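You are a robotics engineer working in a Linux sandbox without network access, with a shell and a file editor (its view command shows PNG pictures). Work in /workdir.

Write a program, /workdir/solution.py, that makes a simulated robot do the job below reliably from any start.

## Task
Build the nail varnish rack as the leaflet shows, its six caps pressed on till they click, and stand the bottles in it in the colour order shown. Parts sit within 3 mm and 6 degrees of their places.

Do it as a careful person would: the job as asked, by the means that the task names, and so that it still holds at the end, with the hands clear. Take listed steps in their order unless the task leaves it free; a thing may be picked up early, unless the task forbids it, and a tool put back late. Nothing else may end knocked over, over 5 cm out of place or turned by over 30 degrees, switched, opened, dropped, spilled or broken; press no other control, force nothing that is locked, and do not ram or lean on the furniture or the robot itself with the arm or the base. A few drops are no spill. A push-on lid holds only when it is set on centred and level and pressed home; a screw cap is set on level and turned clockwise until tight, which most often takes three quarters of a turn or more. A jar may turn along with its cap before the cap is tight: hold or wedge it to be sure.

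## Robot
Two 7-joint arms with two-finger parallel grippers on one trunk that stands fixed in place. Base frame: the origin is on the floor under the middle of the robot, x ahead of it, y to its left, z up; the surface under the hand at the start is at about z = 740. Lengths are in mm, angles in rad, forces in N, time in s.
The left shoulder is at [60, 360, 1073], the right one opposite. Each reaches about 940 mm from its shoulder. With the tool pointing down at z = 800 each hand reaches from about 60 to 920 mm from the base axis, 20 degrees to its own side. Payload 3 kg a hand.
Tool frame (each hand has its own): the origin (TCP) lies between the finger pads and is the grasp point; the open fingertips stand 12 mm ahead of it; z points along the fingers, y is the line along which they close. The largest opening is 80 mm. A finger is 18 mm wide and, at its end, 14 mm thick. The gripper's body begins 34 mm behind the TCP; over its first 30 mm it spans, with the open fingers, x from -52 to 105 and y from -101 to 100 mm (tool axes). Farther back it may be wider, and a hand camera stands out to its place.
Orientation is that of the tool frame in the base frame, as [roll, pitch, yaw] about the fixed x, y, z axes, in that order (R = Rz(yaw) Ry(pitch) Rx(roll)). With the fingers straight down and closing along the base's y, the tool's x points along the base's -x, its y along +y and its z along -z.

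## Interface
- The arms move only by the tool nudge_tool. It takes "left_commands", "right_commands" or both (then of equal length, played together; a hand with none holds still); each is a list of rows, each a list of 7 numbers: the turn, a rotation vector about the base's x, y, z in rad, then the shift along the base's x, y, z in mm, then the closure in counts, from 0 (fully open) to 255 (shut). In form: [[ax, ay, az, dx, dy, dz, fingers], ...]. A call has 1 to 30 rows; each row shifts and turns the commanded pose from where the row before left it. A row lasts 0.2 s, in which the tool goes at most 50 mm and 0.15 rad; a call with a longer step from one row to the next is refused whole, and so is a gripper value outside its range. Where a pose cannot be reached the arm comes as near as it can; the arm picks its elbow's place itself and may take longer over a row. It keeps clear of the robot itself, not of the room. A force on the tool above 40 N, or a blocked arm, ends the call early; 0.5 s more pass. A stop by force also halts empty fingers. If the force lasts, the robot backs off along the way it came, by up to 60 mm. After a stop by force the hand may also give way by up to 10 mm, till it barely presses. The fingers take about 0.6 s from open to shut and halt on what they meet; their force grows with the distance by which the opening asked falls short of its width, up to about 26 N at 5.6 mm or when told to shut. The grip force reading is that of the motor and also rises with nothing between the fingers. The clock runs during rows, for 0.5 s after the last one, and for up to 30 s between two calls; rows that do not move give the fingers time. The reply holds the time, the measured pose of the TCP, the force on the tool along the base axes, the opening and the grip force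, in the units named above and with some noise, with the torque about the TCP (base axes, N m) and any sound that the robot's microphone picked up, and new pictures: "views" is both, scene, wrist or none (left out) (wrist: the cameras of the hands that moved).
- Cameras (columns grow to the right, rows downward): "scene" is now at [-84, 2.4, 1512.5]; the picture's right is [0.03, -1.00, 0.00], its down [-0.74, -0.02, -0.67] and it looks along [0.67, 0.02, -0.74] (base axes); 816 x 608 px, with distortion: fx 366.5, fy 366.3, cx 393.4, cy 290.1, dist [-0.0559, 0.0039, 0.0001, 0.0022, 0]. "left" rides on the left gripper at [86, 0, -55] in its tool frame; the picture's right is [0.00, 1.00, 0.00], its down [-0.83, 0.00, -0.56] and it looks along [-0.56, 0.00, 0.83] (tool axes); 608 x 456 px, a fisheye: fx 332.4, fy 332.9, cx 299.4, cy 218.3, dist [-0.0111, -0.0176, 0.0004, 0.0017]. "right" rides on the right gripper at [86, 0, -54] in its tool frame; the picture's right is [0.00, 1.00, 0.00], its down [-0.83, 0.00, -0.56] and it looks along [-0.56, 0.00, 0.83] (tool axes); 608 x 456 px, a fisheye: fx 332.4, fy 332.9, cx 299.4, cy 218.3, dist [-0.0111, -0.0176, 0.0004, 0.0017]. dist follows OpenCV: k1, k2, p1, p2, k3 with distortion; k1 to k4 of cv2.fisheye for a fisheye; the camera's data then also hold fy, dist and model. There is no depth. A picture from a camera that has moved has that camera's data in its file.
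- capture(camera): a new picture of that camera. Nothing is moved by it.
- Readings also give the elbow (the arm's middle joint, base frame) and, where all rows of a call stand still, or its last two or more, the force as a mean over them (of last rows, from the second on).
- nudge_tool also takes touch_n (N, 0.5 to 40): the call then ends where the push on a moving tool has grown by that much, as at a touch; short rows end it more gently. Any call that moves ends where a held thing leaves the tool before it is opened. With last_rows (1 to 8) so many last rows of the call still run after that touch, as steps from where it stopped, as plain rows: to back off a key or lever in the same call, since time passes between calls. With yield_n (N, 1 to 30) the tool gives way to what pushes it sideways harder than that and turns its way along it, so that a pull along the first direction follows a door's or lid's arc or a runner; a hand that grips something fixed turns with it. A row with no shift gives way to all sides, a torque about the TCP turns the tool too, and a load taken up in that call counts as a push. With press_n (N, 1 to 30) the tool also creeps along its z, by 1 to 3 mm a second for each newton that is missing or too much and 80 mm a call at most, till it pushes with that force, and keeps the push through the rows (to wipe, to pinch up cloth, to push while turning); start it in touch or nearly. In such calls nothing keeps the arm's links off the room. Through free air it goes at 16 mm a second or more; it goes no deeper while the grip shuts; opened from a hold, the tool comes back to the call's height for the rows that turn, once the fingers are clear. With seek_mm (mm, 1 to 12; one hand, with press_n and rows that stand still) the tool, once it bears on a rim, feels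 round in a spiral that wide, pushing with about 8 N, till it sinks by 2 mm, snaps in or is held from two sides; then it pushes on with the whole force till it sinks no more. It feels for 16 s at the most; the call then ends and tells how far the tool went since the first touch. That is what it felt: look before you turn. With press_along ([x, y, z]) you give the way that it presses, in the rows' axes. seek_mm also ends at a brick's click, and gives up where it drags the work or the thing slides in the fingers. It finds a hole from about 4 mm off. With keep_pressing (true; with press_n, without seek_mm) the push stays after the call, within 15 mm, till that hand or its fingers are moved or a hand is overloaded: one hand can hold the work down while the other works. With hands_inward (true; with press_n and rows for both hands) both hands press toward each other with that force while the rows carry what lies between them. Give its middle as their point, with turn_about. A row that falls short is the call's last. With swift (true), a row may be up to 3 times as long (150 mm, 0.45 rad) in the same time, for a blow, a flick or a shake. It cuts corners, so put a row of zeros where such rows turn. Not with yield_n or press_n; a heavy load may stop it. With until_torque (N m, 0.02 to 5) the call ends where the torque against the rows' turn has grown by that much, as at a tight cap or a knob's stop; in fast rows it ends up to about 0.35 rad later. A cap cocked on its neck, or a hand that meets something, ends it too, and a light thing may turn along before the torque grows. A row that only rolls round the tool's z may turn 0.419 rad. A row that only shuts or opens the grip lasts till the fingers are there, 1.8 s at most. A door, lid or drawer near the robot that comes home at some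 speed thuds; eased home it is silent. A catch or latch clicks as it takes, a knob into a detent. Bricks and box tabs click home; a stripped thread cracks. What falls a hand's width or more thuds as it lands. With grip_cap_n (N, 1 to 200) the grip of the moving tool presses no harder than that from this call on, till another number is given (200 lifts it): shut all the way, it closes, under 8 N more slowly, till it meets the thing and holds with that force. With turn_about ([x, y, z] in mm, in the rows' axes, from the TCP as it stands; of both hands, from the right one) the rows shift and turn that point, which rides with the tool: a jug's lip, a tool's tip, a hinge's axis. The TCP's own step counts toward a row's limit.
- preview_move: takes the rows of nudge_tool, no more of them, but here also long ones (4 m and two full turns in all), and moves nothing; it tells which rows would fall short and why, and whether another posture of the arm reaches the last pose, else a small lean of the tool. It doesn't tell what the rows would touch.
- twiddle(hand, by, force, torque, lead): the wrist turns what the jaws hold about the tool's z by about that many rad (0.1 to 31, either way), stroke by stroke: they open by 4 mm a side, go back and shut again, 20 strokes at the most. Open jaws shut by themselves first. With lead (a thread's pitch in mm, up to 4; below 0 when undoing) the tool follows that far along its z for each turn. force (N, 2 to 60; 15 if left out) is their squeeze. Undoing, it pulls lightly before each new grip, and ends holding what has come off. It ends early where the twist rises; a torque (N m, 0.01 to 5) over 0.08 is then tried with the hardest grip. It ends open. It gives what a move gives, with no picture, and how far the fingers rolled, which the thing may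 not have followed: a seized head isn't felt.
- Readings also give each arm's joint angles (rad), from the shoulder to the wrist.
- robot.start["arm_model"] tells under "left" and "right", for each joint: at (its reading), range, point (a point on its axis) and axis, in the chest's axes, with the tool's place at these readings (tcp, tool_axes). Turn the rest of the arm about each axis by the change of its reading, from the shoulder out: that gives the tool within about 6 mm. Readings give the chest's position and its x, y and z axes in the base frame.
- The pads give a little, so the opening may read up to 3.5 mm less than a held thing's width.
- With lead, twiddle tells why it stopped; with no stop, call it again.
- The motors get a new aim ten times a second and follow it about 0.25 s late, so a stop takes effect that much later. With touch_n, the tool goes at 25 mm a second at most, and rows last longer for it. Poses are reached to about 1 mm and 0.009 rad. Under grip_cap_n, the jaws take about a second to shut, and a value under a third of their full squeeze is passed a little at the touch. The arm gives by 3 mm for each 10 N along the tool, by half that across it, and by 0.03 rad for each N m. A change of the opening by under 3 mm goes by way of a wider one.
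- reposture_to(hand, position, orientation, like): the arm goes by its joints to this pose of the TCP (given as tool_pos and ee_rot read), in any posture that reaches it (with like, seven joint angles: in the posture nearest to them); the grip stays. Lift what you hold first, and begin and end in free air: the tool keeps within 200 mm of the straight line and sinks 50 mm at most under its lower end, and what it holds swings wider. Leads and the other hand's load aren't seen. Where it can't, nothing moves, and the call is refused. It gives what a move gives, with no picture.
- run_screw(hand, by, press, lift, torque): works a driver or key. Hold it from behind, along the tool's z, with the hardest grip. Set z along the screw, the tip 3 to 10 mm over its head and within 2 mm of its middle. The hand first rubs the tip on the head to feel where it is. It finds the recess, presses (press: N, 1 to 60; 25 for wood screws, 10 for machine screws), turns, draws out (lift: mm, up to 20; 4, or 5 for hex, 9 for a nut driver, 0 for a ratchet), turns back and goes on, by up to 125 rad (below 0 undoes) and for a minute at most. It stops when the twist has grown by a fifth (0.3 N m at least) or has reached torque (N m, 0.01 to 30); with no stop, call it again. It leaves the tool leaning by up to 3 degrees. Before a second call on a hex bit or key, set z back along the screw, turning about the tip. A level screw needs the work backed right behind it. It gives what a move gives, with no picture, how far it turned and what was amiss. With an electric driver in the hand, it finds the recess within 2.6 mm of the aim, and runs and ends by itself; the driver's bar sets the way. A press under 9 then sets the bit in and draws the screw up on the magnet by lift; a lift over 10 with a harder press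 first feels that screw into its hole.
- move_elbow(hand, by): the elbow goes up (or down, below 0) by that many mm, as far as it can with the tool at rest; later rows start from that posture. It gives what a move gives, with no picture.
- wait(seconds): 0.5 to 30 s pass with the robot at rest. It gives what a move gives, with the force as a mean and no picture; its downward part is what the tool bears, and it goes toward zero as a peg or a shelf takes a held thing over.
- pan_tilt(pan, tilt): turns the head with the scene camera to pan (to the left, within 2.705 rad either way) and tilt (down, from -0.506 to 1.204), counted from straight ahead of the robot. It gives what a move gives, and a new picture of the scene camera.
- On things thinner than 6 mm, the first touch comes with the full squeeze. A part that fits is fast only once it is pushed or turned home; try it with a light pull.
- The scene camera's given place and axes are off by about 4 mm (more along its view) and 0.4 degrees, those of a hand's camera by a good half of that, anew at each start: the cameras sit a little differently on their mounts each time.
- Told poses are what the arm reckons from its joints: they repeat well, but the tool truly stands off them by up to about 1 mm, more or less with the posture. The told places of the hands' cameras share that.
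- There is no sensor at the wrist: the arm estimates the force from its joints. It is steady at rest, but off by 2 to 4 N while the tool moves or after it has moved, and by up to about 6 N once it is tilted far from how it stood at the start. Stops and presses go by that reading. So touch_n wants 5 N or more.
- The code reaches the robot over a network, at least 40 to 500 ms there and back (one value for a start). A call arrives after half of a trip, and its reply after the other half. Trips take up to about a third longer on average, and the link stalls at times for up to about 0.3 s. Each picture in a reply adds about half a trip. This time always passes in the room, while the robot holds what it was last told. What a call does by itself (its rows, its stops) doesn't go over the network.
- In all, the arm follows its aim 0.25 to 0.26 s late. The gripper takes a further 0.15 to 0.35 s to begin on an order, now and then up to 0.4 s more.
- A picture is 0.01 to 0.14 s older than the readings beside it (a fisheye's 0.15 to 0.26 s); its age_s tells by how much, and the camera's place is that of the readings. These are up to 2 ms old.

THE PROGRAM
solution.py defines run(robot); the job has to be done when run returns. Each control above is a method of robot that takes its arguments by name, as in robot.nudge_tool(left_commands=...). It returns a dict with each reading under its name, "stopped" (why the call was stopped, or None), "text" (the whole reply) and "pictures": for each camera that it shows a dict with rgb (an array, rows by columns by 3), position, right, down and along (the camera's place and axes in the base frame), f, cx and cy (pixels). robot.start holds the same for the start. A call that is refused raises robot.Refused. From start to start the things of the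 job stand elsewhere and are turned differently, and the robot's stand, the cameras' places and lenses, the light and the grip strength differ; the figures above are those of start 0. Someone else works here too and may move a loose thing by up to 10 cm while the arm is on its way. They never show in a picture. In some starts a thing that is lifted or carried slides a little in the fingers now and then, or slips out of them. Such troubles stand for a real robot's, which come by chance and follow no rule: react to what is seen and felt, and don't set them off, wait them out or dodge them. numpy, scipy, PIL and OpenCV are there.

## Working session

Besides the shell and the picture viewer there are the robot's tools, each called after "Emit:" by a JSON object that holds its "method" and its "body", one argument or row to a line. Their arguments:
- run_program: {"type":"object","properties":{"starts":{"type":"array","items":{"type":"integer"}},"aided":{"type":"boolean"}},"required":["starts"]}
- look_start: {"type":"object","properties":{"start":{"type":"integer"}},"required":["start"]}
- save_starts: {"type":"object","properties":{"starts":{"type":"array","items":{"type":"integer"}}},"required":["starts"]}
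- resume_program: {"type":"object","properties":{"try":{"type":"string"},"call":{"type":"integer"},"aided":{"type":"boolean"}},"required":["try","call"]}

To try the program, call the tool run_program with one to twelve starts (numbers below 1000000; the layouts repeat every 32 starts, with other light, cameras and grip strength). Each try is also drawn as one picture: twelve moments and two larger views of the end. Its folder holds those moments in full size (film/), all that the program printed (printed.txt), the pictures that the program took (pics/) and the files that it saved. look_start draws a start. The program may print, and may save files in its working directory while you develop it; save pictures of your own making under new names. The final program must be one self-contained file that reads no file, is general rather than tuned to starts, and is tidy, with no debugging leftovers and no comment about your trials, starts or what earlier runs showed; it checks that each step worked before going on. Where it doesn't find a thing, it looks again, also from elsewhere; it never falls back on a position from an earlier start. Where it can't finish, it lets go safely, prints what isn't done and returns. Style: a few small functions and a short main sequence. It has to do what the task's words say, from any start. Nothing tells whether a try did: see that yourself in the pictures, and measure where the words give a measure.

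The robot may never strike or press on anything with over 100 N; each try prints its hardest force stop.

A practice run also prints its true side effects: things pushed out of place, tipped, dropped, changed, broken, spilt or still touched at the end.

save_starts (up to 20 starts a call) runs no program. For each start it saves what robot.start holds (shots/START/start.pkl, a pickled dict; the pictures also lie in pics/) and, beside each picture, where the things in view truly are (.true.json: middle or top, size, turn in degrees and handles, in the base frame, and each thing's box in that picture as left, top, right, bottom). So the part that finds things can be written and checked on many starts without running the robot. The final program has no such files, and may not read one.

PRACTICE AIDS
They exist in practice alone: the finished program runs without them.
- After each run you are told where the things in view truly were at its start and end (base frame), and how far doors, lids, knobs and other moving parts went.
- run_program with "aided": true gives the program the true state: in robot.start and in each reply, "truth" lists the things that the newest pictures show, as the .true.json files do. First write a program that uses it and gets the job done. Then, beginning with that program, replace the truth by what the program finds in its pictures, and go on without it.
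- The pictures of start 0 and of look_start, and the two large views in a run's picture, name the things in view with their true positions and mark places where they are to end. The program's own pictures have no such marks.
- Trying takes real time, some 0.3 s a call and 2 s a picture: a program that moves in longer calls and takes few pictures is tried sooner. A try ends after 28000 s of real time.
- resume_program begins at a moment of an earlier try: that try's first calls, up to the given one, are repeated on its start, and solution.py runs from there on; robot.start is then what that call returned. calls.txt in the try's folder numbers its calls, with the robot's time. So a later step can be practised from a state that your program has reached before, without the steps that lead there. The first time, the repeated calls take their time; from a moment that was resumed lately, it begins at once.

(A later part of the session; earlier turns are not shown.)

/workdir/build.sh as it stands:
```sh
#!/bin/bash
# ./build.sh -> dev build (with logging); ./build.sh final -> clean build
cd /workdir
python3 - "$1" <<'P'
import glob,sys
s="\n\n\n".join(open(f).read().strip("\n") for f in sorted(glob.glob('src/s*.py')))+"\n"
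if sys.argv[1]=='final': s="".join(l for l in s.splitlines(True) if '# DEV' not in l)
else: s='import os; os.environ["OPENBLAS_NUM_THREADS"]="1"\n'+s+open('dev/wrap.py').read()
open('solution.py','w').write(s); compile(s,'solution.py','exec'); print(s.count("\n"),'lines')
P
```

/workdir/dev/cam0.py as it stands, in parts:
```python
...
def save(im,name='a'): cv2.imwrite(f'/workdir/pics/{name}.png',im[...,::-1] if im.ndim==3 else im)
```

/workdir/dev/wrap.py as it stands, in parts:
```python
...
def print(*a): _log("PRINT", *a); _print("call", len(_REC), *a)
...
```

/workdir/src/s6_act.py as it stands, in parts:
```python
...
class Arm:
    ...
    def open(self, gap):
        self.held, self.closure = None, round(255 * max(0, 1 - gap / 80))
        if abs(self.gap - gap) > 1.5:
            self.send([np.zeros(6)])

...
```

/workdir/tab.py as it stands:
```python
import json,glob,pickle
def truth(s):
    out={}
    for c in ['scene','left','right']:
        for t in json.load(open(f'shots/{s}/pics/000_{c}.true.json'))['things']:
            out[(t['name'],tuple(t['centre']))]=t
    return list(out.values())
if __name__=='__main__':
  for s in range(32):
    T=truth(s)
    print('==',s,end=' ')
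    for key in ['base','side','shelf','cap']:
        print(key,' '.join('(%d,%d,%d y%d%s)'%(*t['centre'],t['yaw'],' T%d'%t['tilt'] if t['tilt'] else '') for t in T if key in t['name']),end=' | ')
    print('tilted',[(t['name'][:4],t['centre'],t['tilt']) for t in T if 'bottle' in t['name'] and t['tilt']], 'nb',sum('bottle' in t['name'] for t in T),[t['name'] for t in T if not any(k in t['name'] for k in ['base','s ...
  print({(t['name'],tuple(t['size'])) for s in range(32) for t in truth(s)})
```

Emit:
{"method": "run_program", "body": {
  "starts": [284,285,286,287,288,289,290,291,292,293,294,295]
}}

```text
start 284: the program ran to its end; ended at 1069 s after 534 calls; force stops 0; side effects: none; picture: runs/028_start284/film.png
truly, at the start (base frame, mm): rack base middle [580.0, 17.0, 757.0], turned 98.0 degrees; stepped rack side middle [688.0, -128.0, 798.0], turned -90.0 degrees; stepped rack side middle [688.0, -174.0, 798.0], turned -90.0 degrees; rack shelf middle [483.0, 178.0, 751.0], turned -176.0 degrees; red varnish bottle middle [722.0, -357.0, 784.0], turned -59.0 degrees; orange varnish bottle middle [435.0, -412.0, 778.0], turned 120.0 degrees; yellow varnish bottle middle [719.0, -224.0, 784.0], turned -165.0 degrees; rack shelf middle [638.0, 285.0, 752.0], turned -90.0 degrees; green varnish bottle middle [908.0, -201.0, 778.0], turned -113.0 degrees; teal varnish bottle middle [624.0, -471.0, 778.0], turned 30.0 degrees; blue varnish bottle middle [727.0, -431.0, 778.0], turned -104.0 degrees; rack shelf middle [720.0, 285.0, 752.0], turned -90.0 degrees; purple varnish bottle middle [524.0, -236.0, 784.0], turned -159.0 degrees; pink varnish bottle middle [791.0, -33.0, 784.0], turned -7.0 degrees; white varnish bottle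 middle [590.0, -239.0, 784.0], turned 89.0 degrees; gold end cap middle [540.0, 288.0, 753.0], turned 51.0 degrees
truly, at the end (base frame, mm): rack base middle [581.0, 17.0, 757.0], turned 98.0 degrees; stepped rack side middle [594.0, -70.0, 808.0], turned -82.0 degrees; stepped rack side middle [568.0, 104.0, 808.0], turned -82.0 degrees; rack shelf middle [627.0, 23.0, 844.0], turned -81.0 degrees; red varnish bottle middle [528.0, 57.0, 824.0], turned -21.0 degrees; orange varnish bottle middle [535.0, 10.0, 824.0], turned -171.0 degrees; yellow varnish bottle middle [543.0, -38.0, 824.0], turned -127.0 degrees; rack shelf middle [536.0, 10.0, 788.0], turned -82.0 degrees; green varnish bottle middle [574.0, 65.0, 852.0], turned 75.0 degrees; teal varnish bottle middle [582.0, 17.0, 852.0], turned 98.0 degrees; blue varnish bottle middle [588.0, -30.0, 852.0], turned -50.0 degrees; rack shelf middle [581.0, 17.0, 816.0], turned -82.0 degrees; purple varnish bottle middle [620.0, 71.0, 880.0], turned -135.0 degrees; pink varnish bottle middle [627.0, 24.0, 880.0], turned -134.0 degrees; white varnish bottle middle [634.0, -24.0, 880.0], turned 127.0 degrees; gold end cap middle [568.0, 104.0, 830.0], turned 109.0 degrees
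The rack is built and filled.

start 285: the program ran to its end; ended at 1223 s after 711 calls; force stops 0; side effects: none; picture: runs/028_start285/film.png
truly, at the start (base frame, mm): rack base middle [464.0, -10.0, 756.0], turned 9.0 degrees; stepped rack side middle [690.0, -85.0, 798.0], turned -89.0 degrees; stepped rack side middle [691.0, -131.0, 798.0], turned -89.0 degrees; rack shelf middle [554.0, 438.0, 752.0], turned 99.0 degrees; red varnish bottle middle [578.0, -369.0, 778.0], turned -159.0 degrees; orange varnish bottle middle [885.0, -8.0, 755.0], turned -85.0 degrees; yellow varnish bottle middle [642.0, 45.0, 784.0], turned 125.0 degrees; rack shelf middle [630.0, 326.0, 752.0], turned -89.0 degrees; green varnish bottle middle [672.0, -269.0, 784.0], turned 101.0 degrees; teal varnish bottle middle [461.0, -245.0, 755.0], turned 93.0 degrees; blue varnish bottle middle [668.0, -393.0, 778.0], turned -20.0 degrees; rack shelf middle [712.0, 328.0, 752.0], turned -89.0 degrees; purple varnish bottle middle [814.0, -286.0, 784.0], turned -162.0 degrees; pink varnish bottle middle [651.0, -14.0, 784.0], turned 157.0 degrees; white varnish bottle middle [641.0, -190.0, 784.0], turned 42.0 degrees; gold end cap middle [790.0, 167.0, 753.0], turned 112.0 degrees
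truly, at the end (base frame, mm): rack base middle [391.0, -26.0, 751.0], turned 9.0 degrees; stepped rack side middle [304.0, -39.0, 802.0], turned -171.0 degrees; stepped rack side middle [478.0, -12.0, 802.0], turned -171.0 degrees; rack shelf middle [391.0, -26.0, 810.0], turned -171.0 degrees; red varnish bottle middle [431.0, 28.0, 818.0], turned -120.0 degrees; orange varnish bottle middle [385.0, 21.0, 818.0], turned 119.0 degrees; yellow varnish bottle middle [336.0, 14.0, 818.0], turned 134.0 degrees; rack shelf middle [399.0, -71.0, 838.0], turned 9.0 degrees; green varnish bottle middle [439.0, -18.0, 846.0], turned 140.0 degrees; teal varnish bottle middle [392.0, -26.0, 846.0], turned 180.0 degrees; blue varnish bottle middle [344.0, -33.0, 846.0], turned 33.0 degrees; rack shelf middle [384.0, 20.0, 782.0], turned 9.0 degrees; purple varnish bottle middle [446.0, -63.0, 874.0], turned -109.0 degrees; pink varnish bottle middle [398.0, -72.0, 874.0], turned -179.0 degrees; white varnish bottle middle [352.0, -79.0, 874.0], turned 80.0 degrees; gold end cap middle [297.0, 6.0, 796.0], turned 11.0 degrees
Trouble: the teal bottle slipped out of the fingers.
The rack is built and filled.

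start 286: the program ran to its end; ended at 1407 s after 753 calls; force stops 0; side effects: none; picture: runs/028_start286/film.png
truly, at the start (base frame, mm): rack base middle [688.0, -25.0, 757.0], turned -90.0 degrees; stepped rack side middle [688.0, -178.0, 798.0], turned -90.0 degrees; stepped rack side middle [688.0, -224.0, 798.0], turned -90.0 degrees; rack shelf middle [551.0, 266.0, 752.0], turned -79.0 degrees; red varnish bottle middle [834.0, -190.0, 778.0], turned 27.0 degrees; orange varnish bottle middle [576.0, -195.0, 784.0], turned 143.0 degrees; yellow varnish bottle middle [420.0, -257.0, 778.0], turned -106.0 degrees; rack shelf middle [638.0, 235.0, 752.0], turned -90.0 degrees; green varnish bottle middle [802.0, -359.0, 784.0], turned 1.0 degrees; teal varnish bottle middle [735.0, -324.0, 784.0], turned 95.0 degrees; blue varnish bottle middle [540.0, -124.0, 784.0], turned 153.0 degrees; rack shelf middle [728.0, 345.0, 752.0], turned -84.0 degrees; purple varnish bottle middle [451.0, 55.0, 778.0], turned -143.0 degrees; pink varnish bottle middle [805.0, -291.0, 784.0], turned 56.0 degrees; white varnish bottle middle [616.0, -506.0, 778.0], turned 81.0 degrees; gold end cap middle [593.0, 106.0, 753.0], turned -52.0 degrees
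truly, at the end (base frame, mm): rack base middle [689.0, -24.0, 757.0], turned -90.0 degrees; stepped rack side middle [689.0, -113.0, 808.0], turned -90.0 degrees; stepped rack side middle [689.0, 63.0, 808.0], turned -90.0 degrees; rack shelf middle [735.0, -25.0, 844.0], turned -90.0 degrees; red varnish bottle middle [644.0, 23.0, 824.0], turned -92.0 degrees; orange varnish bottle middle [643.0, -25.0, 824.0], turned 173.0 degrees; yellow varnish bottle middle [643.0, -74.0, 824.0], turned -71.0 degrees; rack shelf middle [689.0, -25.0, 816.0], turned -90.0 degrees; green varnish bottle middle [689.0, 24.0, 852.0], turned 35.0 degrees; teal varnish bottle middle [689.0, -25.0, 852.0], turned 140.0 degrees; blue varnish bottle middle [690.0, -73.0, 852.0], turned 160.0 degrees; rack shelf middle [644.0, -24.0, 788.0], turned -90.0 degrees; purple varnish bottle middle [735.0, 24.0, 880.0], turned -129.0 degrees; pink varnish bottle middle [735.0, -25.0, 880.0], turned 85.0 degrees; white varnish bottle middle [736.0, -73.0, 880.0], turned 140.0 degrees; gold end cap middle [735.0, 63.0, 858.0], turned -52.0 degrees
Trouble: the shelf slipped out of the fingers.
Trouble: the shelf isn't where it was.
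Trouble: the shelf slipped out of the fingers.
The rack is built and filled.

start 287: the program ran to its end; ended at 1242 s after 673 calls; force stops 0; side effects: none; picture: runs/028_start287/film.png
truly, at the start (base frame, mm): rack base middle [688.0, -75.0, 757.0], turned -90.0 degrees; stepped rack side middle [688.0, -228.0, 798.0], turned -90.0 degrees; stepped rack side middle [688.0, -274.0, 798.0], turned -90.0 degrees; rack shelf middle [507.0, 252.0, 751.0], turned 106.0 degrees; red varnish bottle middle [552.0, -192.0, 784.0], turned 93.0 degrees; orange varnish bottle middle [621.0, -512.0, 778.0], turned -96.0 degrees; yellow varnish bottle middle [936.0, -130.0, 778.0], turned -87.0 degrees; rack shelf middle [642.0, 153.0, 752.0], turned -94.0 degrees; green varnish bottle middle [616.0, -432.0, 784.0], turned -101.0 degrees; teal varnish bottle middle [527.0, -367.0, 784.0], turned -26.0 degrees; blue varnish bottle middle [529.0, -78.0, 784.0], turned -155.0 degrees; rack shelf middle [720.0, 185.0, 752.0], turned -90.0 degrees; purple varnish bottle middle [539.0, -252.0, 784.0], turned 162.0 degrees; pink varnish bottle middle [538.0, -427.0, 784.0], turned 60.0 degrees; white varnish bottle middle [744.0, -554.0, 778.0], turned 125.0 degrees; gold end cap middle [578.0, 49.0, 753.0], turned -67.0 degrees
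truly, at the end (base frame, mm): rack base middle [689.0, -75.0, 757.0], turned -90.0 degrees; stepped rack side middle [689.0, -163.0, 808.0], turned -90.0 degrees; stepped rack side middle [689.0, 13.0, 808.0], turned -90.0 degrees; rack shelf middle [735.0, -75.0, 844.0], turned 90.0 degrees; red varnish bottle middle [643.0, -27.0, 824.0], turned 107.0 degrees; orange varnish bottle middle [642.0, -76.0, 824.0], turned -36.0 degrees; yellow varnish bottle middle [643.0, -122.0, 824.0], turned 156.0 degrees; rack shelf middle [643.0, -76.0, 788.0], turned -90.0 degrees; green varnish bottle middle [689.0, -27.0, 852.0], turned -70.0 degrees; teal varnish bottle middle [689.0, -75.0, 852.0], turned 34.0 degrees; blue varnish bottle middle [690.0, -123.0, 852.0], turned -140.0 degrees; rack shelf middle [689.0, -75.0, 816.0], turned -90.0 degrees; purple varnish bottle middle [735.0, -27.0, 880.0], turned 177.0 degrees; pink varnish bottle middle [735.0, -74.0, 880.0], turned 120.0 degrees; white varnish bottle middle [735.0, -123.0, 880.0], turned -175.0 degrees; gold end cap middle [643.0, 13.0, 802.0], turned -36.0 degrees
Trouble: the fingers missed the gold cap.
The rack is built and filled.

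start 288: the program ran to its end; ended at 1109 s after 611 calls; force stops 0; side effects: none; picture: runs/028_start288/film.png
truly, at the start (base frame, mm): rack base middle [688.0, 75.0, 757.0], turned -90.0 degrees; stepped rack side middle [688.0, -78.0, 798.0], turned -90.0 degrees; stepped rack side middle [688.0, -124.0, 798.0], turned -90.0 degrees; rack shelf middle [516.0, 330.0, 752.0], turned 58.0 degrees; red varnish bottle middle [814.0, -123.0, 784.0], turned -36.0 degrees; orange varnish bottle middle [804.0, -66.0, 784.0], turned -87.0 degrees; yellow varnish bottle middle [741.0, -300.0, 784.0], turned 66.0 degrees; rack shelf middle [540.0, 101.0, 752.0], turned -86.0 degrees; green varnish bottle middle [432.0, -101.0, 778.0], turned 106.0 degrees; teal varnish bottle middle [452.0, -67.0, 755.0], turned -112.0 degrees; blue varnish bottle middle [442.0, -198.0, 778.0], turned -69.0 degrees; rack shelf middle [720.0, 335.0, 752.0], turned -90.0 degrees; purple varnish bottle middle [694.0, -222.0, 784.0], turned -42.0 degrees; pink varnish bottle middle [525.0, -311.0, 784.0], turned -40.0 degrees; white varnish bottle middle [543.0, -156.0, 784.0], turned 87.0 degrees; gold end cap middle [715.0, 574.0, 747.0], turned 163.0 degrees
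truly, at the end (base frame, mm): rack base middle [689.0, 75.0, 757.0], turned -90.0 degrees; stepped rack side middle [690.0, 163.0, 808.0], turned -90.0 degrees; stepped rack side middle [689.0, -13.0, 808.0], turned -90.0 degrees; rack shelf middle [735.0, 74.0, 844.0], turned -90.0 degrees; red varnish bottle middle [644.0, 124.0, 824.0], turned 144.0 degrees; orange varnish bottle middle [643.0, 76.0, 824.0], turned -27.0 degrees; yellow varnish bottle middle [643.0, 27.0, 824.0], turned 110.0 degrees; rack shelf middle [643.0, 75.0, 788.0], turned -91.0 degrees; green varnish bottle middle [689.0, 122.0, 852.0], turned 121.0 degrees; teal varnish bottle middle [689.0, 75.0, 852.0], turned 151.0 degrees; blue varnish bottle middle [690.0, 27.0, 852.0], turned -55.0 degrees; rack shelf middle [689.0, 74.0, 816.0], turned -90.0 degrees; purple varnish bottle middle [734.0, 123.0, 880.0], turned 153.0 degrees; pink varnish bottle middle [735.0, 75.0, 880.0], turned -11.0 degrees; white varnish bottle middle [735.0, 27.0, 880.0], turned 101.0 degrees; gold end cap middle [690.0, 163.0, 830.0], turned 147.0 degrees
The rack is built and filled.

start 289: the program ran to its end; ended at 1353 s after 657 calls; force stops 0; side effects: none; picture: runs/028_start289/film.png
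truly, at the start (base frame, mm): rack base middle [648.0, -85.0, 757.0], turned 167.0 degrees; stepped rack side middle [688.0, -228.0, 798.0], turned -90.0 degrees; stepped rack side middle [688.0, -274.0, 798.0], turned -90.0 degrees; rack shelf middle [512.0, 267.0, 752.0], turned -96.0 degrees; red varnish bottle middle [922.0, -163.0, 778.0], turned -10.0 degrees; orange varnish bottle middle [378.0, -244.0, 778.0], turned -96.0 degrees; yellow varnish bottle middle [886.0, -231.0, 778.0], turned -136.0 degrees; rack shelf middle [638.0, 185.0, 752.0], turned -90.0 degrees; green varnish bottle middle [525.0, -244.0, 784.0], turned -26.0 degrees; teal varnish bottle middle [901.0, -398.0, 778.0], turned -109.0 degrees; blue varnish bottle middle [649.0, -527.0, 778.0], turned 26.0 degrees; rack shelf middle [425.0, -33.0, 746.0], turned 79.0 degrees; purple varnish bottle middle [807.0, -247.0, 784.0], turned -28.0 degrees; pink varnish bottle middle [596.0, -338.0, 784.0], turned -60.0 degrees; white varnish bottle middle [848.0, -336.0, 778.0], turned -100.0 degrees; gold end cap middle [685.0, 392.0, 747.0], turned -174.0 degrees
truly, at the end (base frame, mm): rack base middle [648.0, -84.0, 757.0], turned 167.0 degrees; stepped rack side middle [734.0, -104.0, 808.0], turned -13.0 degrees; stepped rack side middle [563.0, -64.0, 808.0], turned -13.0 degrees; rack shelf middle [660.0, -40.0, 844.0], turned -13.0 degrees; red varnish bottle middle [591.0, -118.0, 824.0], turned -158.0 degrees; orange varnish bottle middle [638.0, -130.0, 824.0], turned -80.0 degrees; yellow varnish bottle middle [686.0, -140.0, 824.0], turned -138.0 degrees; rack shelf middle [649.0, -85.0, 816.0], turned -13.0 degrees; green varnish bottle middle [602.0, -73.0, 852.0],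 turned -10.0 degrees; teal varnish bottle middle [649.0, -85.0, 852.0], turned 114.0 degrees; blue varnish bottle middle [695.0, -94.0, 852.0], turned 73.0 degrees; rack shelf middle [638.0, -129.0, 788.0], turned -13.0 degrees; purple varnish bottle middle [613.0, -29.0, 880.0], turned -11.0 degrees; pink varnish bottle middle [659.0, -39.0, 880.0], turned -28.0 degrees; white varnish bottle middle [706.0, -51.0, 880.0], turned 156.0 degrees; gold end cap middle [552.0, -109.0, 802.0], turned 71.0 degrees
Trouble: the side slipped out of the fingers.
The rack is built and filled.

start 290: the program ran to its end; ended at 1094 s after 526 calls; force stops 0; side effects: none; picture: runs/028_start290/film.png
truly, at the start (base frame, mm): rack base middle [688.0, -75.0, 757.0], turned -90.0 degrees; stepped rack side middle [688.0, -228.0, 798.0], turned -90.0 degrees; stepped rack side middle [688.0, -274.0, 798.0], turned -90.0 degrees; rack shelf middle [507.0, -141.0, 751.0], turned 89.0 degrees; red varnish bottle middle [463.0, -479.0, 778.0], turned -17.0 degrees; orange varnish bottle middle [735.0, -346.0, 784.0], turned 101.0 degrees; yellow varnish bottle middle [416.0, -230.0, 778.0], turned 62.0 degrees; rack shelf middle [536.0, 273.0, 752.0], turned 52.0 degrees; green varnish bottle middle [434.0, -290.0, 778.0], turned -27.0 degrees; teal varnish bottle middle [784.0, -551.0, 778.0], turned -127.0 degrees; blue varnish bottle middle [568.0, -66.0, 784.0], turned -115.0 degrees; rack shelf middle [720.0, 185.0, 752.0], turned -90.0 degrees; purple varnish bottle middle [881.0, -154.0, 778.0], turned -122.0 degrees; pink varnish bottle middle [544.0, -325.0, 784.0], turned 90.0 degrees; white varnish bottle middle [575.0, -429.0, 784.0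], turned -105.0 degrees; gold end cap middle [785.0, 191.0, 753.0], turned 177.0 degrees
truly, at the end (base frame, mm): rack base middle [688.0, -75.0, 757.0], turned -90.0 degrees; stepped rack side middle [688.0, 13.0, 808.0], turned -90.0 degrees; stepped rack side middle [706.0, -284.0, 798.0], turned -90.0 degrees; rack shelf middle [507.0, -141.0, 751.0], turned 89.0 degrees; red varnish bottle middle [463.0, -479.0, 778.0], turned -17.0 degrees; orange varnish bottle middle [735.0, -346.0, 784.0], turned 101.0 degrees; yellow varnish bottle middle [416.0, -230.0, 778.0], turned 62.0 degrees; rack shelf middle [536.0, 273.0, 752.0], turned 51.0 degrees; green varnish bottle middle [434.0, -290.0, 778.0], turned -27.0 degrees; teal varnish bottle middle [784.0, -551.0, 778.0], turned -127.0 degrees; blue varnish bottle middle [568.0, -66.0, 784.0], turned -115.0 degrees; rack shelf middle [720.0, 185.0, 752.0], turned -90.0 degrees; purple varnish bottle middle [881.0, -154.0, 778.0], turned -122.0 degrees; pink varnish bottle middle [544.0, -325.0, 784.0], turned 90.0 degrees; white varnish bottle middle [575.0, -429.0, 784.0], turned -105.0 degrees; gold end cap middle [785.0, 191.0, 753.0], turned 177.0 degrees
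Trouble: the side slipped out of the fingers.
Trouble: no side is in sight.
Trouble: no side is in sight.
Trouble: no side is in sight.
Trouble: no side is in sight.
Trouble: no side is in sight.
Trouble: no side is in sight.
Not fitted: side, shelf, shelf, shelf, gold cap, gold cap, gold cap, gold cap, gold cap, gold cap, red bottle, orange bottle, yellow bottle, green bottle, teal bottle, blue bottle, purple bottle, pink bottle, white bottle

start 291: the program ran to its end; ended at 1183 s after 636 calls; force stops 0; side effects: none; picture: runs/028_start291/film.png
truly, at the start (base frame, mm): rack base middle [521.0, -27.0, 757.0], turned 119.0 degrees; stepped rack side middle [688.0, -178.0, 798.0], turned -90.0 degrees; stepped rack side middle [688.0, -224.0, 798.0], turned -90.0 degrees; rack shelf middle [544.0, 260.0, 752.0], turned -71.0 degrees; red varnish bottle middle [504.0, -426.0, 778.0], turned -27.0 degrees; orange varnish bottle middle [666.0, -310.0, 784.0], turned 78.0 degrees; yellow varnish bottle middle [769.0, -263.0, 784.0], turned -79.0 degrees; rack shelf middle [655.0, 273.0, 752.0], turned -94.0 degrees; green varnish bottle middle [713.0, -439.0, 778.0], turned 31.0 degrees; teal varnish bottle middle [623.0, -402.0, 784.0], turned -26.0 degrees; blue varnish bottle middle [445.0, -214.0, 755.0], turned 88.0 degrees; rack shelf middle [720.0, 235.0, 752.0], turned -90.0 degrees; purple varnish bottle middle [720.0, -335.0, 784.0], turned -44.0 degrees; pink varnish bottle middle [841.0, -214.0, 778.0], turned 121.0 degrees; white varnish bottle middle [809.0, -510.0, 778.0], turned 84.0 degrees; gold end cap middle [803.0, 421.0, 747.0], turned -4.0 degrees
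truly, at the end (base frame, mm): rack base middle [589.0, 10.0, 757.0], turned 119.0 degrees; stepped rack side middle [632.0, -68.0, 808.0], turned -61.0 degrees; stepped rack side middle [546.0, 87.0, 808.0], turned -61.0 degrees; rack shelf middle [549.0, -13.0, 788.0], turned -61.0 degrees; red varnish bottle middle [525.0, 28.0, 824.0], turned 18.0 degrees; orange varnish bottle middle [548.0, -13.0, 824.0], turned 152.0 degrees; yellow varnish bottle middle [573.0, -55.0, 824.0], turned -20.0 degrees; rack shelf middle [629.0, 32.0, 844.0], turned -61.0 degrees; green varnish bottle middle [566.0, 51.0, 852.0], turned 74.0 degrees; teal varnish bottle middle [589.0, 9.0, 852.0], turned 48.0 degrees; blue varnish bottle middle [613.0, -33.0, 852.0], turned 89.0 degrees; rack shelf middle [589.0, 9.0, 816.0], turned -61.0 degrees; purple varnish bottle middle [606.0, 74.0, 880.0], turned -59.0 degrees; pink varnish bottle middle [630.0, 33.0, 880.0], turned -45.0 degrees; white varnish bottle middle [653.0, -10.0, 880.0], turned 173.0 degrees; gold end cap middle [506.0, 64.0, 802.0], turned 25.0 degrees
The rack is built and filled.

start 292: the program ran to its end; ended at 1152 s after 672 calls; force stops 0; side effects: none; picture: runs/028_start292/film.png
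truly, at the start (base frame, mm): rack base middle [688.0, 125.0, 757.0], turned -90.0 degrees; stepped rack side middle [688.0, -28.0, 798.0], turned -90.0 degrees; stepped rack side middle [688.0, -74.0, 798.0], turned -90.0 degrees; rack shelf middle [484.0, 208.0, 751.0], turned 2.0 degrees; red varnish bottle middle [792.0, -269.0, 784.0], turned -44.0 degrees; orange varnish bottle middle [455.0, -99.0, 755.0], turned 86.0 degrees; yellow varnish bottle middle [675.0, -139.0, 784.0], turned 28.0 degrees; rack shelf middle [638.0, 385.0, 752.0], turned -90.0 degrees; green varnish bottle middle [869.0, 116.0, 778.0], turned -79.0 degrees; teal varnish bottle middle [797.0, -43.0, 784.0], turned -157.0 degrees; blue varnish bottle middle [862.0, -134.0, 778.0], turned 25.0 degrees; rack shelf middle [720.0, 385.0, 752.0], turned -90.0 degrees; purple varnish bottle middle [553.0, -325.0, 755.0], turned 3.0 degrees; pink varnish bottle middle [578.0, 44.0, 784.0], turned -3.0 degrees; white varnish bottle middle [582.0, -332.0, 778.0], turned 47.0 degrees; gold end cap middle [805.0, 563.0, 747.0], turned -109.0 degrees
truly, at the end (base frame, mm): rack base middle [688.0, 125.0, 757.0], turned -90.0 degrees; stepped rack side middle [689.0, 213.0, 808.0], turned -90.0 degrees; stepped rack side middle [689.0, 37.0, 808.0], turned -90.0 degrees; rack shelf middle [643.0, 125.0, 788.0], turned -90.0 degrees; red varnish bottle middle [642.0, 174.0, 824.0], turned 31.0 degrees; orange varnish bottle middle [643.0, 125.0, 824.0], turned 3.0 degrees; yellow varnish bottle middle [643.0, 78.0, 824.0], turned 59.0 degrees; rack shelf middle [734.0, 125.0, 844.0], turned -90.0 degrees; green varnish bottle middle [689.0, 173.0, 852.0], turned 85.0 degrees; teal varnish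 bottle middle [689.0, 125.0, 852.0], turned -82.0 degrees; blue varnish bottle middle [689.0, 77.0, 852.0], turned 145.0 degrees; rack shelf middle [689.0, 125.0, 816.0], turned -90.0 degrees; purple varnish bottle middle [733.0, 173.0, 880.0], turned 66.0 degrees; pink varnish bottle middle [735.0, 125.0, 880.0], turned -75.0 degrees; white varnish bottle middle [735.0, 77.0, 880.0], turned 92.0 degrees; gold end cap middle [735.0, 213.0, 858.0], turned -125.0 degrees
Trouble: the gold cap can't be set down as it is held.
The rack is built and filled.

start 293: the program ran to its end; ended at 1486 s after 777 calls; force stops 0; side effects: none; picture: runs/028_start293/film.png
truly, at the start (base frame, mm): rack base middle [688.0, 75.0, 757.0], turned -90.0 degrees; stepped rack side middle [688.0, -78.0, 798.0], turned -90.0 degrees; stepped rack side middle [688.0, -124.0, 798.0], turned -90.0 degrees; rack shelf middle [517.0, 54.0, 752.0], turned 57.0 degrees; red varnish bottle middle [749.0, -400.0, 778.0], turned 92.0 degrees; orange varnish bottle middle [634.0, -401.0, 778.0], turned -130.0 degrees; yellow varnish bottle middle [824.0, -339.0, 778.0], turned -67.0 degrees; rack shelf middle [638.0, 335.0, 752.0], turned -90.0 degrees; green varnish bottle middle [427.0, -92.0, 778.0], turned 42.0 degrees; teal varnish bottle middle [807.0, -172.0, 784.0], turned -2.0 degrees; blue varnish bottle middle [738.0, -225.0, 784.0], turned 81.0 degrees; rack shelf middle [723.0, 322.0, 752.0], turned -104.0 degrees; purple varnish bottle middle [575.0, -98.0, 784.0], turned -156.0 degrees; pink varnish bottle middle [774.0, -279.0, 784.0], turned 50.0 degrees; white varnish bottle middle [505.0, -384.0, 755.0], turned 167.0 degrees; gold end cap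 middle [676.0, 533.0, 747.0], turned -20.0 degrees
truly, at the end (base frame, mm): rack base middle [688.0, 75.0, 757.0], turned -90.0 degrees; stepped rack side middle [689.0, 163.0, 808.0], turned -90.0 degrees; stepped rack side middle [689.0, -13.0, 808.0], turned -90.0 degrees; rack shelf middle [736.0, 75.0, 844.0], turned 90.0 degrees; red varnish bottle middle [642.0, 124.0, 824.0], turned 62.0 degrees; orange varnish bottle middle [642.0, 75.0, 824.0], turned -86.0 degrees; yellow varnish bottle middle [643.0, 26.0, 824.0], turned -23.0 degrees; rack shelf middle [690.0, 75.0, 816.0], turned -90.0 degrees; green varnish bottle middle [689.0, 123.0, 852.0], turned -18.0 degrees; teal varnish bottle middle [690.0, 74.0, 852.0], turned 28.0 degrees; blue varnish bottle middle [690.0, 27.0, 852.0], turned 18.0 degrees; rack shelf middle [644.0, 75.0, 788.0], turned 90.0 degrees; purple varnish bottle middle [736.0, 124.0, 880.0], turned -126.0 degrees; pink varnish bottle middle [735.0, 75.0, 880.0], turned 79.0 degrees; white varnish bottle middle [735.0, 28.0, 880.0], turned 21.0 degrees; gold end cap middle [689.0, 163.0, 830.0], turned -34.0 degrees
Trouble: the gold cap slipped out of the fingers.
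Trouble: the blue bottle slipped out of the fingers.
The rack is built and filled.

start 294: the program ran to its end; ended at 1662 s after 834 calls; force stops 0; side effects: none; picture: runs/028_start294/film.png
truly, at the start (base frame, mm): rack base middle [662.0, 28.0, 757.0], turned 125.0 degrees; stepped rack side middle [688.0, -128.0, 798.0], turned -90.0 degrees; stepped rack side middle [688.0, -174.0, 798.0], turned -90.0 degrees; rack shelf middle [556.0, 285.0, 752.0], turned -90.0 degrees; red varnish bottle middle [476.0, -41.0, 778.0], turned -95.0 degrees; orange varnish bottle middle [856.0, -153.0, 778.0], turned -97.0 degrees; yellow varnish bottle middle [755.0, -223.0, 784.0], turned -158.0 degrees; rack shelf middle [393.0, 143.0, 746.0], turned -62.0 degrees; green varnish bottle middle [845.0, 36.0, 778.0], turned -51.0 degrees; teal varnish bottle middle [709.0, -311.0, 784.0], turned -58.0 degrees; blue varnish bottle middle [795.0, -280.0, 784.0], turned 100.0 degrees; rack shelf middle [720.0, 285.0, 752.0], turned -90.0 degrees; purple varnish bottle middle [792.0, -435.0, 755.0], turned 4.0 degrees; pink varnish bottle middle [694.0, -483.0, 778.0], turned -59.0 degrees; white varnish bottle middle [443.0, -193.0, 778.0], turned -7.0 degrees; gold end cap middle [826.0, 270.0, 750.0], turned 171.0 degrees
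truly, at the end (base frame, mm): rack base middle [662.0, 28.0, 757.0], turned 125.0 degrees; stepped rack side middle [713.0, -44.0, 808.0], turned -55.0 degrees; stepped rack side middle [613.0, 101.0, 808.0], turned -56.0 degrees; rack shelf middle [663.0, 28.0, 816.0], turned -56.0 degrees; red varnish bottle middle [598.0, 41.0, 824.0], turned -106.0 degrees; orange varnish bottle middle [624.0, 2.0, 824.0], turned 73.0 degrees; yellow varnish bottle middle [652.0, -37.0, 824.0], turned 176.0 degrees; rack shelf middle [625.0, 2.0, 788.0], turned -56.0 degrees; green varnish bottle middle [636.0, 69.0, 852.0], turned 119.0 degrees; teal varnish bottle middle [662.0, 29.0, 852.0], turned -69.0 degrees; blue varnish bottle middle [689.0, -11.0, 852.0], turned 89.0 degrees; rack shelf middle [701.0, 54.0, 844.0], turned -56.0 degrees; purple varnish bottle middle [674.0, 94.0, 880.0], turned 96.0 degrees; pink varnish bottle middle [700.0, 55.0, 880.0], turned -55.0 degrees; white varnish bottle middle [728.0, 15.0, 880.0], turned -47.0 degrees; gold end cap middle [751.0, -18.0, 858.0], turned 147.0 degrees
Trouble: the fingers met something on the way to the shelf.
Trouble: the gold cap has shifted in the fingers.
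Trouble: the gold cap can't be set down as it is held.
The rack is built and filled.

start 295: the program ran to its end; ended at 1766 s after 780 calls; force stops 0; side effects: none; picture: runs/028_start295/film.png
truly, at the start (base frame, mm): rack base middle [612.0, 54.0, 757.0], turned 93.0 degrees; stepped rack side middle [688.0, -78.0, 798.0], turned -90.0 degrees; stepped rack side middle [688.0, -124.0, 798.0], turned -90.0 degrees; rack shelf middle [556.0, 335.0, 752.0], turned -90.0 degrees; red varnish bottle middle [485.0, -113.0, 778.0], turned -12.0 degrees; orange varnish bottle middle [681.0, -379.0, 755.0], turned 3.0 degrees; yellow varnish bottle middle [444.0, -212.0, 778.0], turned 169.0 degrees; rack shelf middle [405.0, 265.0, 746.0], turned 40.0 degrees; green varnish bottle middle [744.0, 64.0, 784.0], turned -6.0 degrees; teal varnish bottle middle [587.0, -233.0, 784.0], turned -154.0 degrees; blue varnish bottle middle [604.0, -383.0, 778.0], turned 130.0 degrees; rack shelf middle [702.0, 372.0, 752.0], turned 134.0 degrees; purple varnish bottle middle [873.0, -313.0, 778.0], turned 0.0 degrees; pink varnish bottle middle [726.0, -177.0, 784.0], turned 139.0 degrees; white varnish bottle middle [812.0, -51.0, 784.0], turned 129.0 degrees; gold end cap middle [762.0, 184.0, 753.0], turned 59.0 degrees
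truly, at the end (base frame, mm): rack base middle [612.0, 54.0, 757.0], turned 93.0 degrees; stepped rack side middle [608.0, 142.0, 808.0], turned -87.0 degrees; stepped rack side middle [617.0, -34.0, 808.0], turned -87.0 degrees; rack shelf middle [612.0, 54.0, 816.0], turned -87.0 degrees; red varnish bottle middle [485.0, -113.0, 778.0], turned -12.0 degrees; orange varnish bottle middle [681.0, -379.0, 755.0], turned 3.0 degrees; yellow varnish bottle middle [444.0, -212.0, 778.0], turned 169.0 degrees; rack shelf middle [659.0, 56.0, 844.0], turned -87.0 degrees; green varnish bottle middle [418.0, 109.0, 778.0], turned -5.0 degrees; teal varnish bottle middle [587.0, -233.0, 784.0], turned -154.0 degrees; blue varnish bottle middle [604.0, -383.0, 778.0], turned 130.0 degrees; rack shelf middle [566.0, 51.0, 788.0], turned 93.0 degrees; purple varnish bottle middle [873.0, -313.0, 778.0], turned 0.0 degrees; pink varnish bottle middle [726.0, -177.0, 784.0], turned 139.0 degrees; white varnish bottle middle [812.0, -51.0, 784.0], turned 129.0 degrees; gold end cap middle [608.0, 142.0, 830.0], turned 82.0 degrees
Trouble: the gold cap isn't where it was.
Trouble: the fingers missed the gold cap.
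Trouble: there is no way to fit the gold cap.
Trouble: there is no way to fit the gold cap.
Trouble: there is no way to fit the gold cap.
Trouble: there is no way to fit the gold cap.
Trouble: there is no way to fit the gold cap.
Trouble: there is no way to fit the gold cap.
Not fitted: gold cap, red bottle, orange bottle, yellow bottle, green bottle, teal bottle, blue bottle, purple bottle, pink bottle, white bottle
```

```bash
cd /workdir
for s in 290 295; do echo $s; awk '{printf "%s:%d%s ", $1, $2, substr($4,1,1)}' runs/028_start$s/calls.txt | tr ' ' '\n' | grep c$ | tr '\n' ' '; echo; done; cat dev/resume.py; sed -n 1,60p dev/dv.py
```

```text
290
5:6c 7:10c 10:13c 13:17c 16:20c 20:27c 23:30c 26:33c 29:36c 36:75c 38:85c 40:94c 52:116c 57:124c 63:138c 76:160c 79:163c 82:167c 85:170c 90:177c 93:181c 98:185c 103:191c 108:228c 111:231c 115:236c 118:238c 122:245c 124:247c 129:254c 132:258c 136:263c 139:266c 143:272c 146:275c 152:315c 162:330c 172:342c 179:353c 182:356c 185:360c 188:363c 193:371c 196:374c 199:377c 202:380c 207:418c 210:421c 214:427c 219:433c 223:439c 225:441c 230:448c 233:452c 237:457c 240:460c 244:466c 247:469c 251:505c 254:508c 257:512c 260:514c 264:520c 267:524c 270:527c 273:530c 278:567c 281:570c 285:575c 288:578c 292:586c 294:588c 299:595c 302:599c 306:604c 309:607c 313:614c 316:617c 320:653c 323:656c 326:660c 329:663c 333:670c 336:673c 339:677c 342:680c 347:718c 350:720c 354:725c 357:728c 361:735c 364:738c 369:745c 372:748c 376:753c 379:756c 383:763c 386:766c 390:802c 393:805c 396:809c 399:811c 403:818c 406:821c 409:824c 412:827c 417:865c 420:868c 424:873c 427:876c 431:883c 433:886c 438:893c 441:896c 445:901c 448:904c 452:911c 455:914c 459:949c 462:952c 465:956c 468:959c 472:965c 475:967c 478:970c 481:974c 486:1011c 489:1015c 493:1020c 496:1023c 500:1029c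 503:1032c 508:1040c 511:1042c 515:1047c 518:1050c 522:1057c 524:1060c 
295
5:7c 7:12c 10:16c 13:20c 16:24c 20:32c 23:37c 26:40c 29:45c 35:85c 45:107c 50:117c 58:136c 60:145c 68:160c 71:165c 74:169c 77:173c 81:181c 84:185c 87:189c 90:194c 96:235c 106:254c 112:263c 120:281c 124:292c 128:303c 144:338c 147:342c 150:346c 153:350c 157:358c 160:362c 163:367c 166:372c 171:411c 174:415c 178:422c 181:426c 185:434c 188:438c 193:447c 196:451c 200:457c 203:461c 207:469c 210:473c 218:517c 228:536c 238:551c 246:566c 256:583c 265:596c 273:611c 283:630c 291:645c 297:654c 307:674c 315:689c 321:700c 332:721c 341:738c 347:750c 358:774c 366:789c 373:804c 382:823c 390:838c 399:855c 408:875c 417:892c 423:903c 436:930c 444:945c 451:960c 462:984c 470:999c 477:1014c 480:1018c 483:1022c 486:1025c 491:1034c 494:1038c 497:1043c 500:1047c 504:1084c 507:1088c 510:1092c 513:1097c 517:1105c 520:1109c 523:1113c 526:1117c 531:1156c 534:1160c 538:1167c 541:1171c 545:1179c 547:1182c 552:1191c 555:1196c 559:1201c 562:1206c 566:1214c 568:1217c 572:1254c 575:1259c 578:1263c 581:1267c 585:1274c 588:1278c 591:1283c 594:1288c 599:1326c 602:1331c 606:1338c 609:1341c 613:1349c 616:1353c 621:1362c 624:1366c 628:1373c 631:1376c 635:1384c 638:1389c 642:1426c 645:1430c 648:1434c 651:1438c 655:1446c 658:1450c 661:1455c 664:1458c 669:1497c 672:1502c 676:1509c 679:1512c 683:1520c 686:1524c 691:1534c 694:1537c 698:1543c 701:1547c 705:1556c 708:1559c 712:1597c 715:1601c 718:1605c 721:1608c 725:1616c 728:1621c 731:1626c 734:1631c 739:1670c 742:1675c 746:1681c 749:1685c 753:1693c 756:1697c 761:1706c 764:1710c 768:1716c 771:1719c 775:1727c 778:1731c 
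# resume.py RUN CALL [python code run with b=builder]: dev build that starts with the table known at that call
exec(open('dev/dv.py').read())
run_,call=sys.argv[1],int(sys.argv[2]); os.system('./build.sh'); runviews(run_)
S=pickle.load(open(f'runs/{run_}/states.pkl','rb')); st=S[max(n for n in S if n<=call)]; M=pickle.load(open(f'runs/{run_}/mounts.pkl','rb'))
import zlib,base64
L=lambda a: None if a is None else np.asarray(a).tolist()
data=([(k,c,L(p),L(s)) for k,c,p,s in st[0]],[L(h) for h in st[1]],{h:L(m) for h,m in M.items()})
open('solution.py','a').write(f'''
import zlib as _z, base64 as _b
_init = Builder.__init__
def _resumed(b, robot):
    _init(b, robot); th, room, M = _pk.loads(_z.decompress(_b.b64decode({base64.b64encode(zlib.compress(pickle.dumps(data)))!r})))
    t = b.table; th = [Thing(k, c, np.array(p), seat=None if s is None else np.array(s)) for k, c, p, s in th]; t.mat, t.leaflet, t.base = th[:3]
    t.rack = [x for x in th if x.seat is not None]; t.loose = [x for x in th[2:] if x.seat is None]; t.room = [np.array(h) for h in room]; t.rails = [0, 0]
    for h, a in b.arms.items(): a.mount = np.array(M[h]); a.closure = round(255 * (1 - a.gap / 80))
    _BENCH.append(b)
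    exec({(sys.argv[3] if len(sys.argv)>3 else "")!r}, dict(globals(), b=b, t=t))
Builder.__init__ = _resumed
''')
import os; os.environ["OPENBLAS_NUM_THREADS"]="1"
import glob,pickle,sys,time,json
sys.path.insert(0,'/workdir'); sys.path.insert(0,'/workdir/dev')
for f in sorted(glob.glob('/workdir/src/s*.py')): exec(compile(open(f).read(),f,'exec'))
exec(compile(open('/workdir/dev/wrap.py').read(),'/workdir/dev/wrap.py','exec')); print=_print
from cam0 import tile,save,grid as gridlines,Cam
from tab import truth
np.set_printoptions(precision=2,suppress=True,linewidth=170)
def toolpose(reply,h):
    T=shift(*reply[h+'_tool_pos']); T[:3,:3]=Rotation.from_euler('xyz',reply[h+'_ee_rot']).as_matrix(); return T
def vec(T): return np.r_[T[:3,3],Rotation.from_matrix(T[:3,:3]).as_rotvec()/DEG]
def overlay(view,things,others=(),k=2,crop=None,gamma=.7):
    im=cv2.resize((255*(view.rgb/255.)**gamma).astype(np.uint8),None,fx=k,fy=k,interpolation=cv2.INTER_CUBIC)
    P,_=view.outline(things,others)
    for u in view.pixels(P): cv2.circle(im,tuple(((u+.5)*k).astype(int).tolist()),0 if k<3 else 1,(0,255,0),-1)
    if crop:
        m=(view.pixels(things[0].middle)*k).astype(int); c=int(crop*k); im=np.pad(im,((c,c),(c,c),(0,0))); m=np.clip(m,0,[608*k,456*k]).astype(int); im=im[m[1]:m[1]+2*c,m[0]:m[0]+2*c]
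    return im[::-1,::-1] if view.fisheye else im
def oldviews(run):
    V={h:[] for h in HANDS}
    for s in pickle.load(open(f'runs/{run}/shots.pkl','rb')):
        if s['model']!='fisheye': continue
        h=s['hand']; T=toolpose(s['reply'],h); V[h].append(View(s,T@MOUNT,Thing('hand',pose=T,shape=hand_shape(80))))
    for h in HANDS:
        M=camera_mount(V[h])
        for v in V[h]: v.pose=v.hand.pose@M
    return V['left']+V['right']
def compare(t,T):
    c=[q for q in T if t.kind in q['name'] and (t.kind!='bottle' or t.colour in q['name'])]
    if not c: return ''
    q=min(c,key=lambda q:norm(q['centre']-t.middle)); d=t.middle-q['centre']
    if t.kind=='cap' and norm(d)>12: return 'at %s'%t.middle.round()
    tilt=np.arccos(np.clip(t.pose[2,2],-1,1))/DEG
    dy='' if t.colour else ' yaw%+.1f'%((heading(t.pose)/DEG-q['yaw']-90+90)%180-90 if t.kind!='side' else (heading(t.pose)/DEG-q['yaw']-90+180)%360-180)
    return '%s%s tilt%+.0f'%(d.round(1),dy,tilt-q['tilt'])+(' !!!!' if norm(d)>4 or abs(tilt-q['tilt'])>6 else '')
_RUNS={}
def runviews(run):
    """call number -> View (with calibrated mounts), and the replies"""
    if run in _RUNS: return _RUNS[run]
    start,rec=pickle.load(open(f'/workdir/runs/{run}/rec.pkl','rb'))
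    files=sorted(glob.glob(f'/workdir/runs/{run}/pics/*.png'),key=lambda f:int(os.path.basename(f).split('_')[0]))[3:]
    V={}; last=start
    for i,(a,b,r) in enumerate(rec): last={**last,**r}; rec[i]=(a,b,last)
    for (n,(name,k,r)),f in zip([(i+1,c) for i,c in enumerate(rec) if c[0]=='capture'],files):
        h=k['camera']; p={**r['pictures'][h],'rgb':cv2.imread(f)[...,::-1].copy()}
        if h=='scene': V[n]=View(p); V[n].name=h; continue
        T=toolpose(r,h); V[n]=View(p,T@MOUNT,Thing('hand',pose=T,shape=hand_shape(round(r[h+'_finger_gap'])))); V[n].name=h
    c=f'/workdir/runs/{run}/mounts.pkl'
    if not os.path.exists(c): pickle.dump({h:camera_mount([v for v in V.values() if v.name==h][:4]) for h in HANDS},open(c,'wb'))
    M=pickle.load(open(c,'rb'))
    for v in V.values():
        if v.hand: v.pose=v.hand.pose@M[v.name]
    _RUNS[run]=V,[start]+[r for _,_,r in rec]; return _RUNS[run]
def crop(view,point,mm=22,size=200,gamma=.8):
    u=view.pixels(np.array(point,float)); k=size/2/(mm*view.focal[0]/norm(view.eye-point))
    im=cv2.warpAffine(view.rgb,np.float32([[-k,0,size/2+k*u[0]],[0,-k,size/2+k*u[1]]]),(size,size),flags=cv2.INTER_CUBIC)
    return (255*(im/255.)**gamma).astype(np.uint8)

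def loadtable(run,call):
    S=pickle.load(open(f'/workdir/runs/{run}/states.pkl','rb')); th,room,sh=S[max(n for n in S if n<=call)]
```

```bash
cd /workdir && python3 - <<'E'
from PIL import Image
import glob, numpy as np, json
def P(s): return sorted([f for f in glob.glob(f'runs/028_start{s}/pics/*.png') if 'scene' not in f and '/000' not in f],key=lambda f:int(f.split('/')[-1].split('_')[0]))
a=P(290)[-20:]; b=P(295)[-20:]
sel=[a[5],a[6],a[7],b[2],b[3],b[6]]; print(sel)
ims=[np.array(Image.open(f).convert('RGB')) for f in sel]
Image.fromarray(np.vstack([np.hstack(ims[:3]),np.hstack(ims[3:])])).save('/tmp/a.png')
E
```

```text
['runs/028_start290/pics/518_right.png', 'runs/028_start290/pics/521_right.png', 'runs/028_start290/pics/524_right.png', 'runs/028_start295/pics/774_left.png', 'runs/028_start295/pics/777_left.png', 'runs/028_start295/pics/787_right.png']
```

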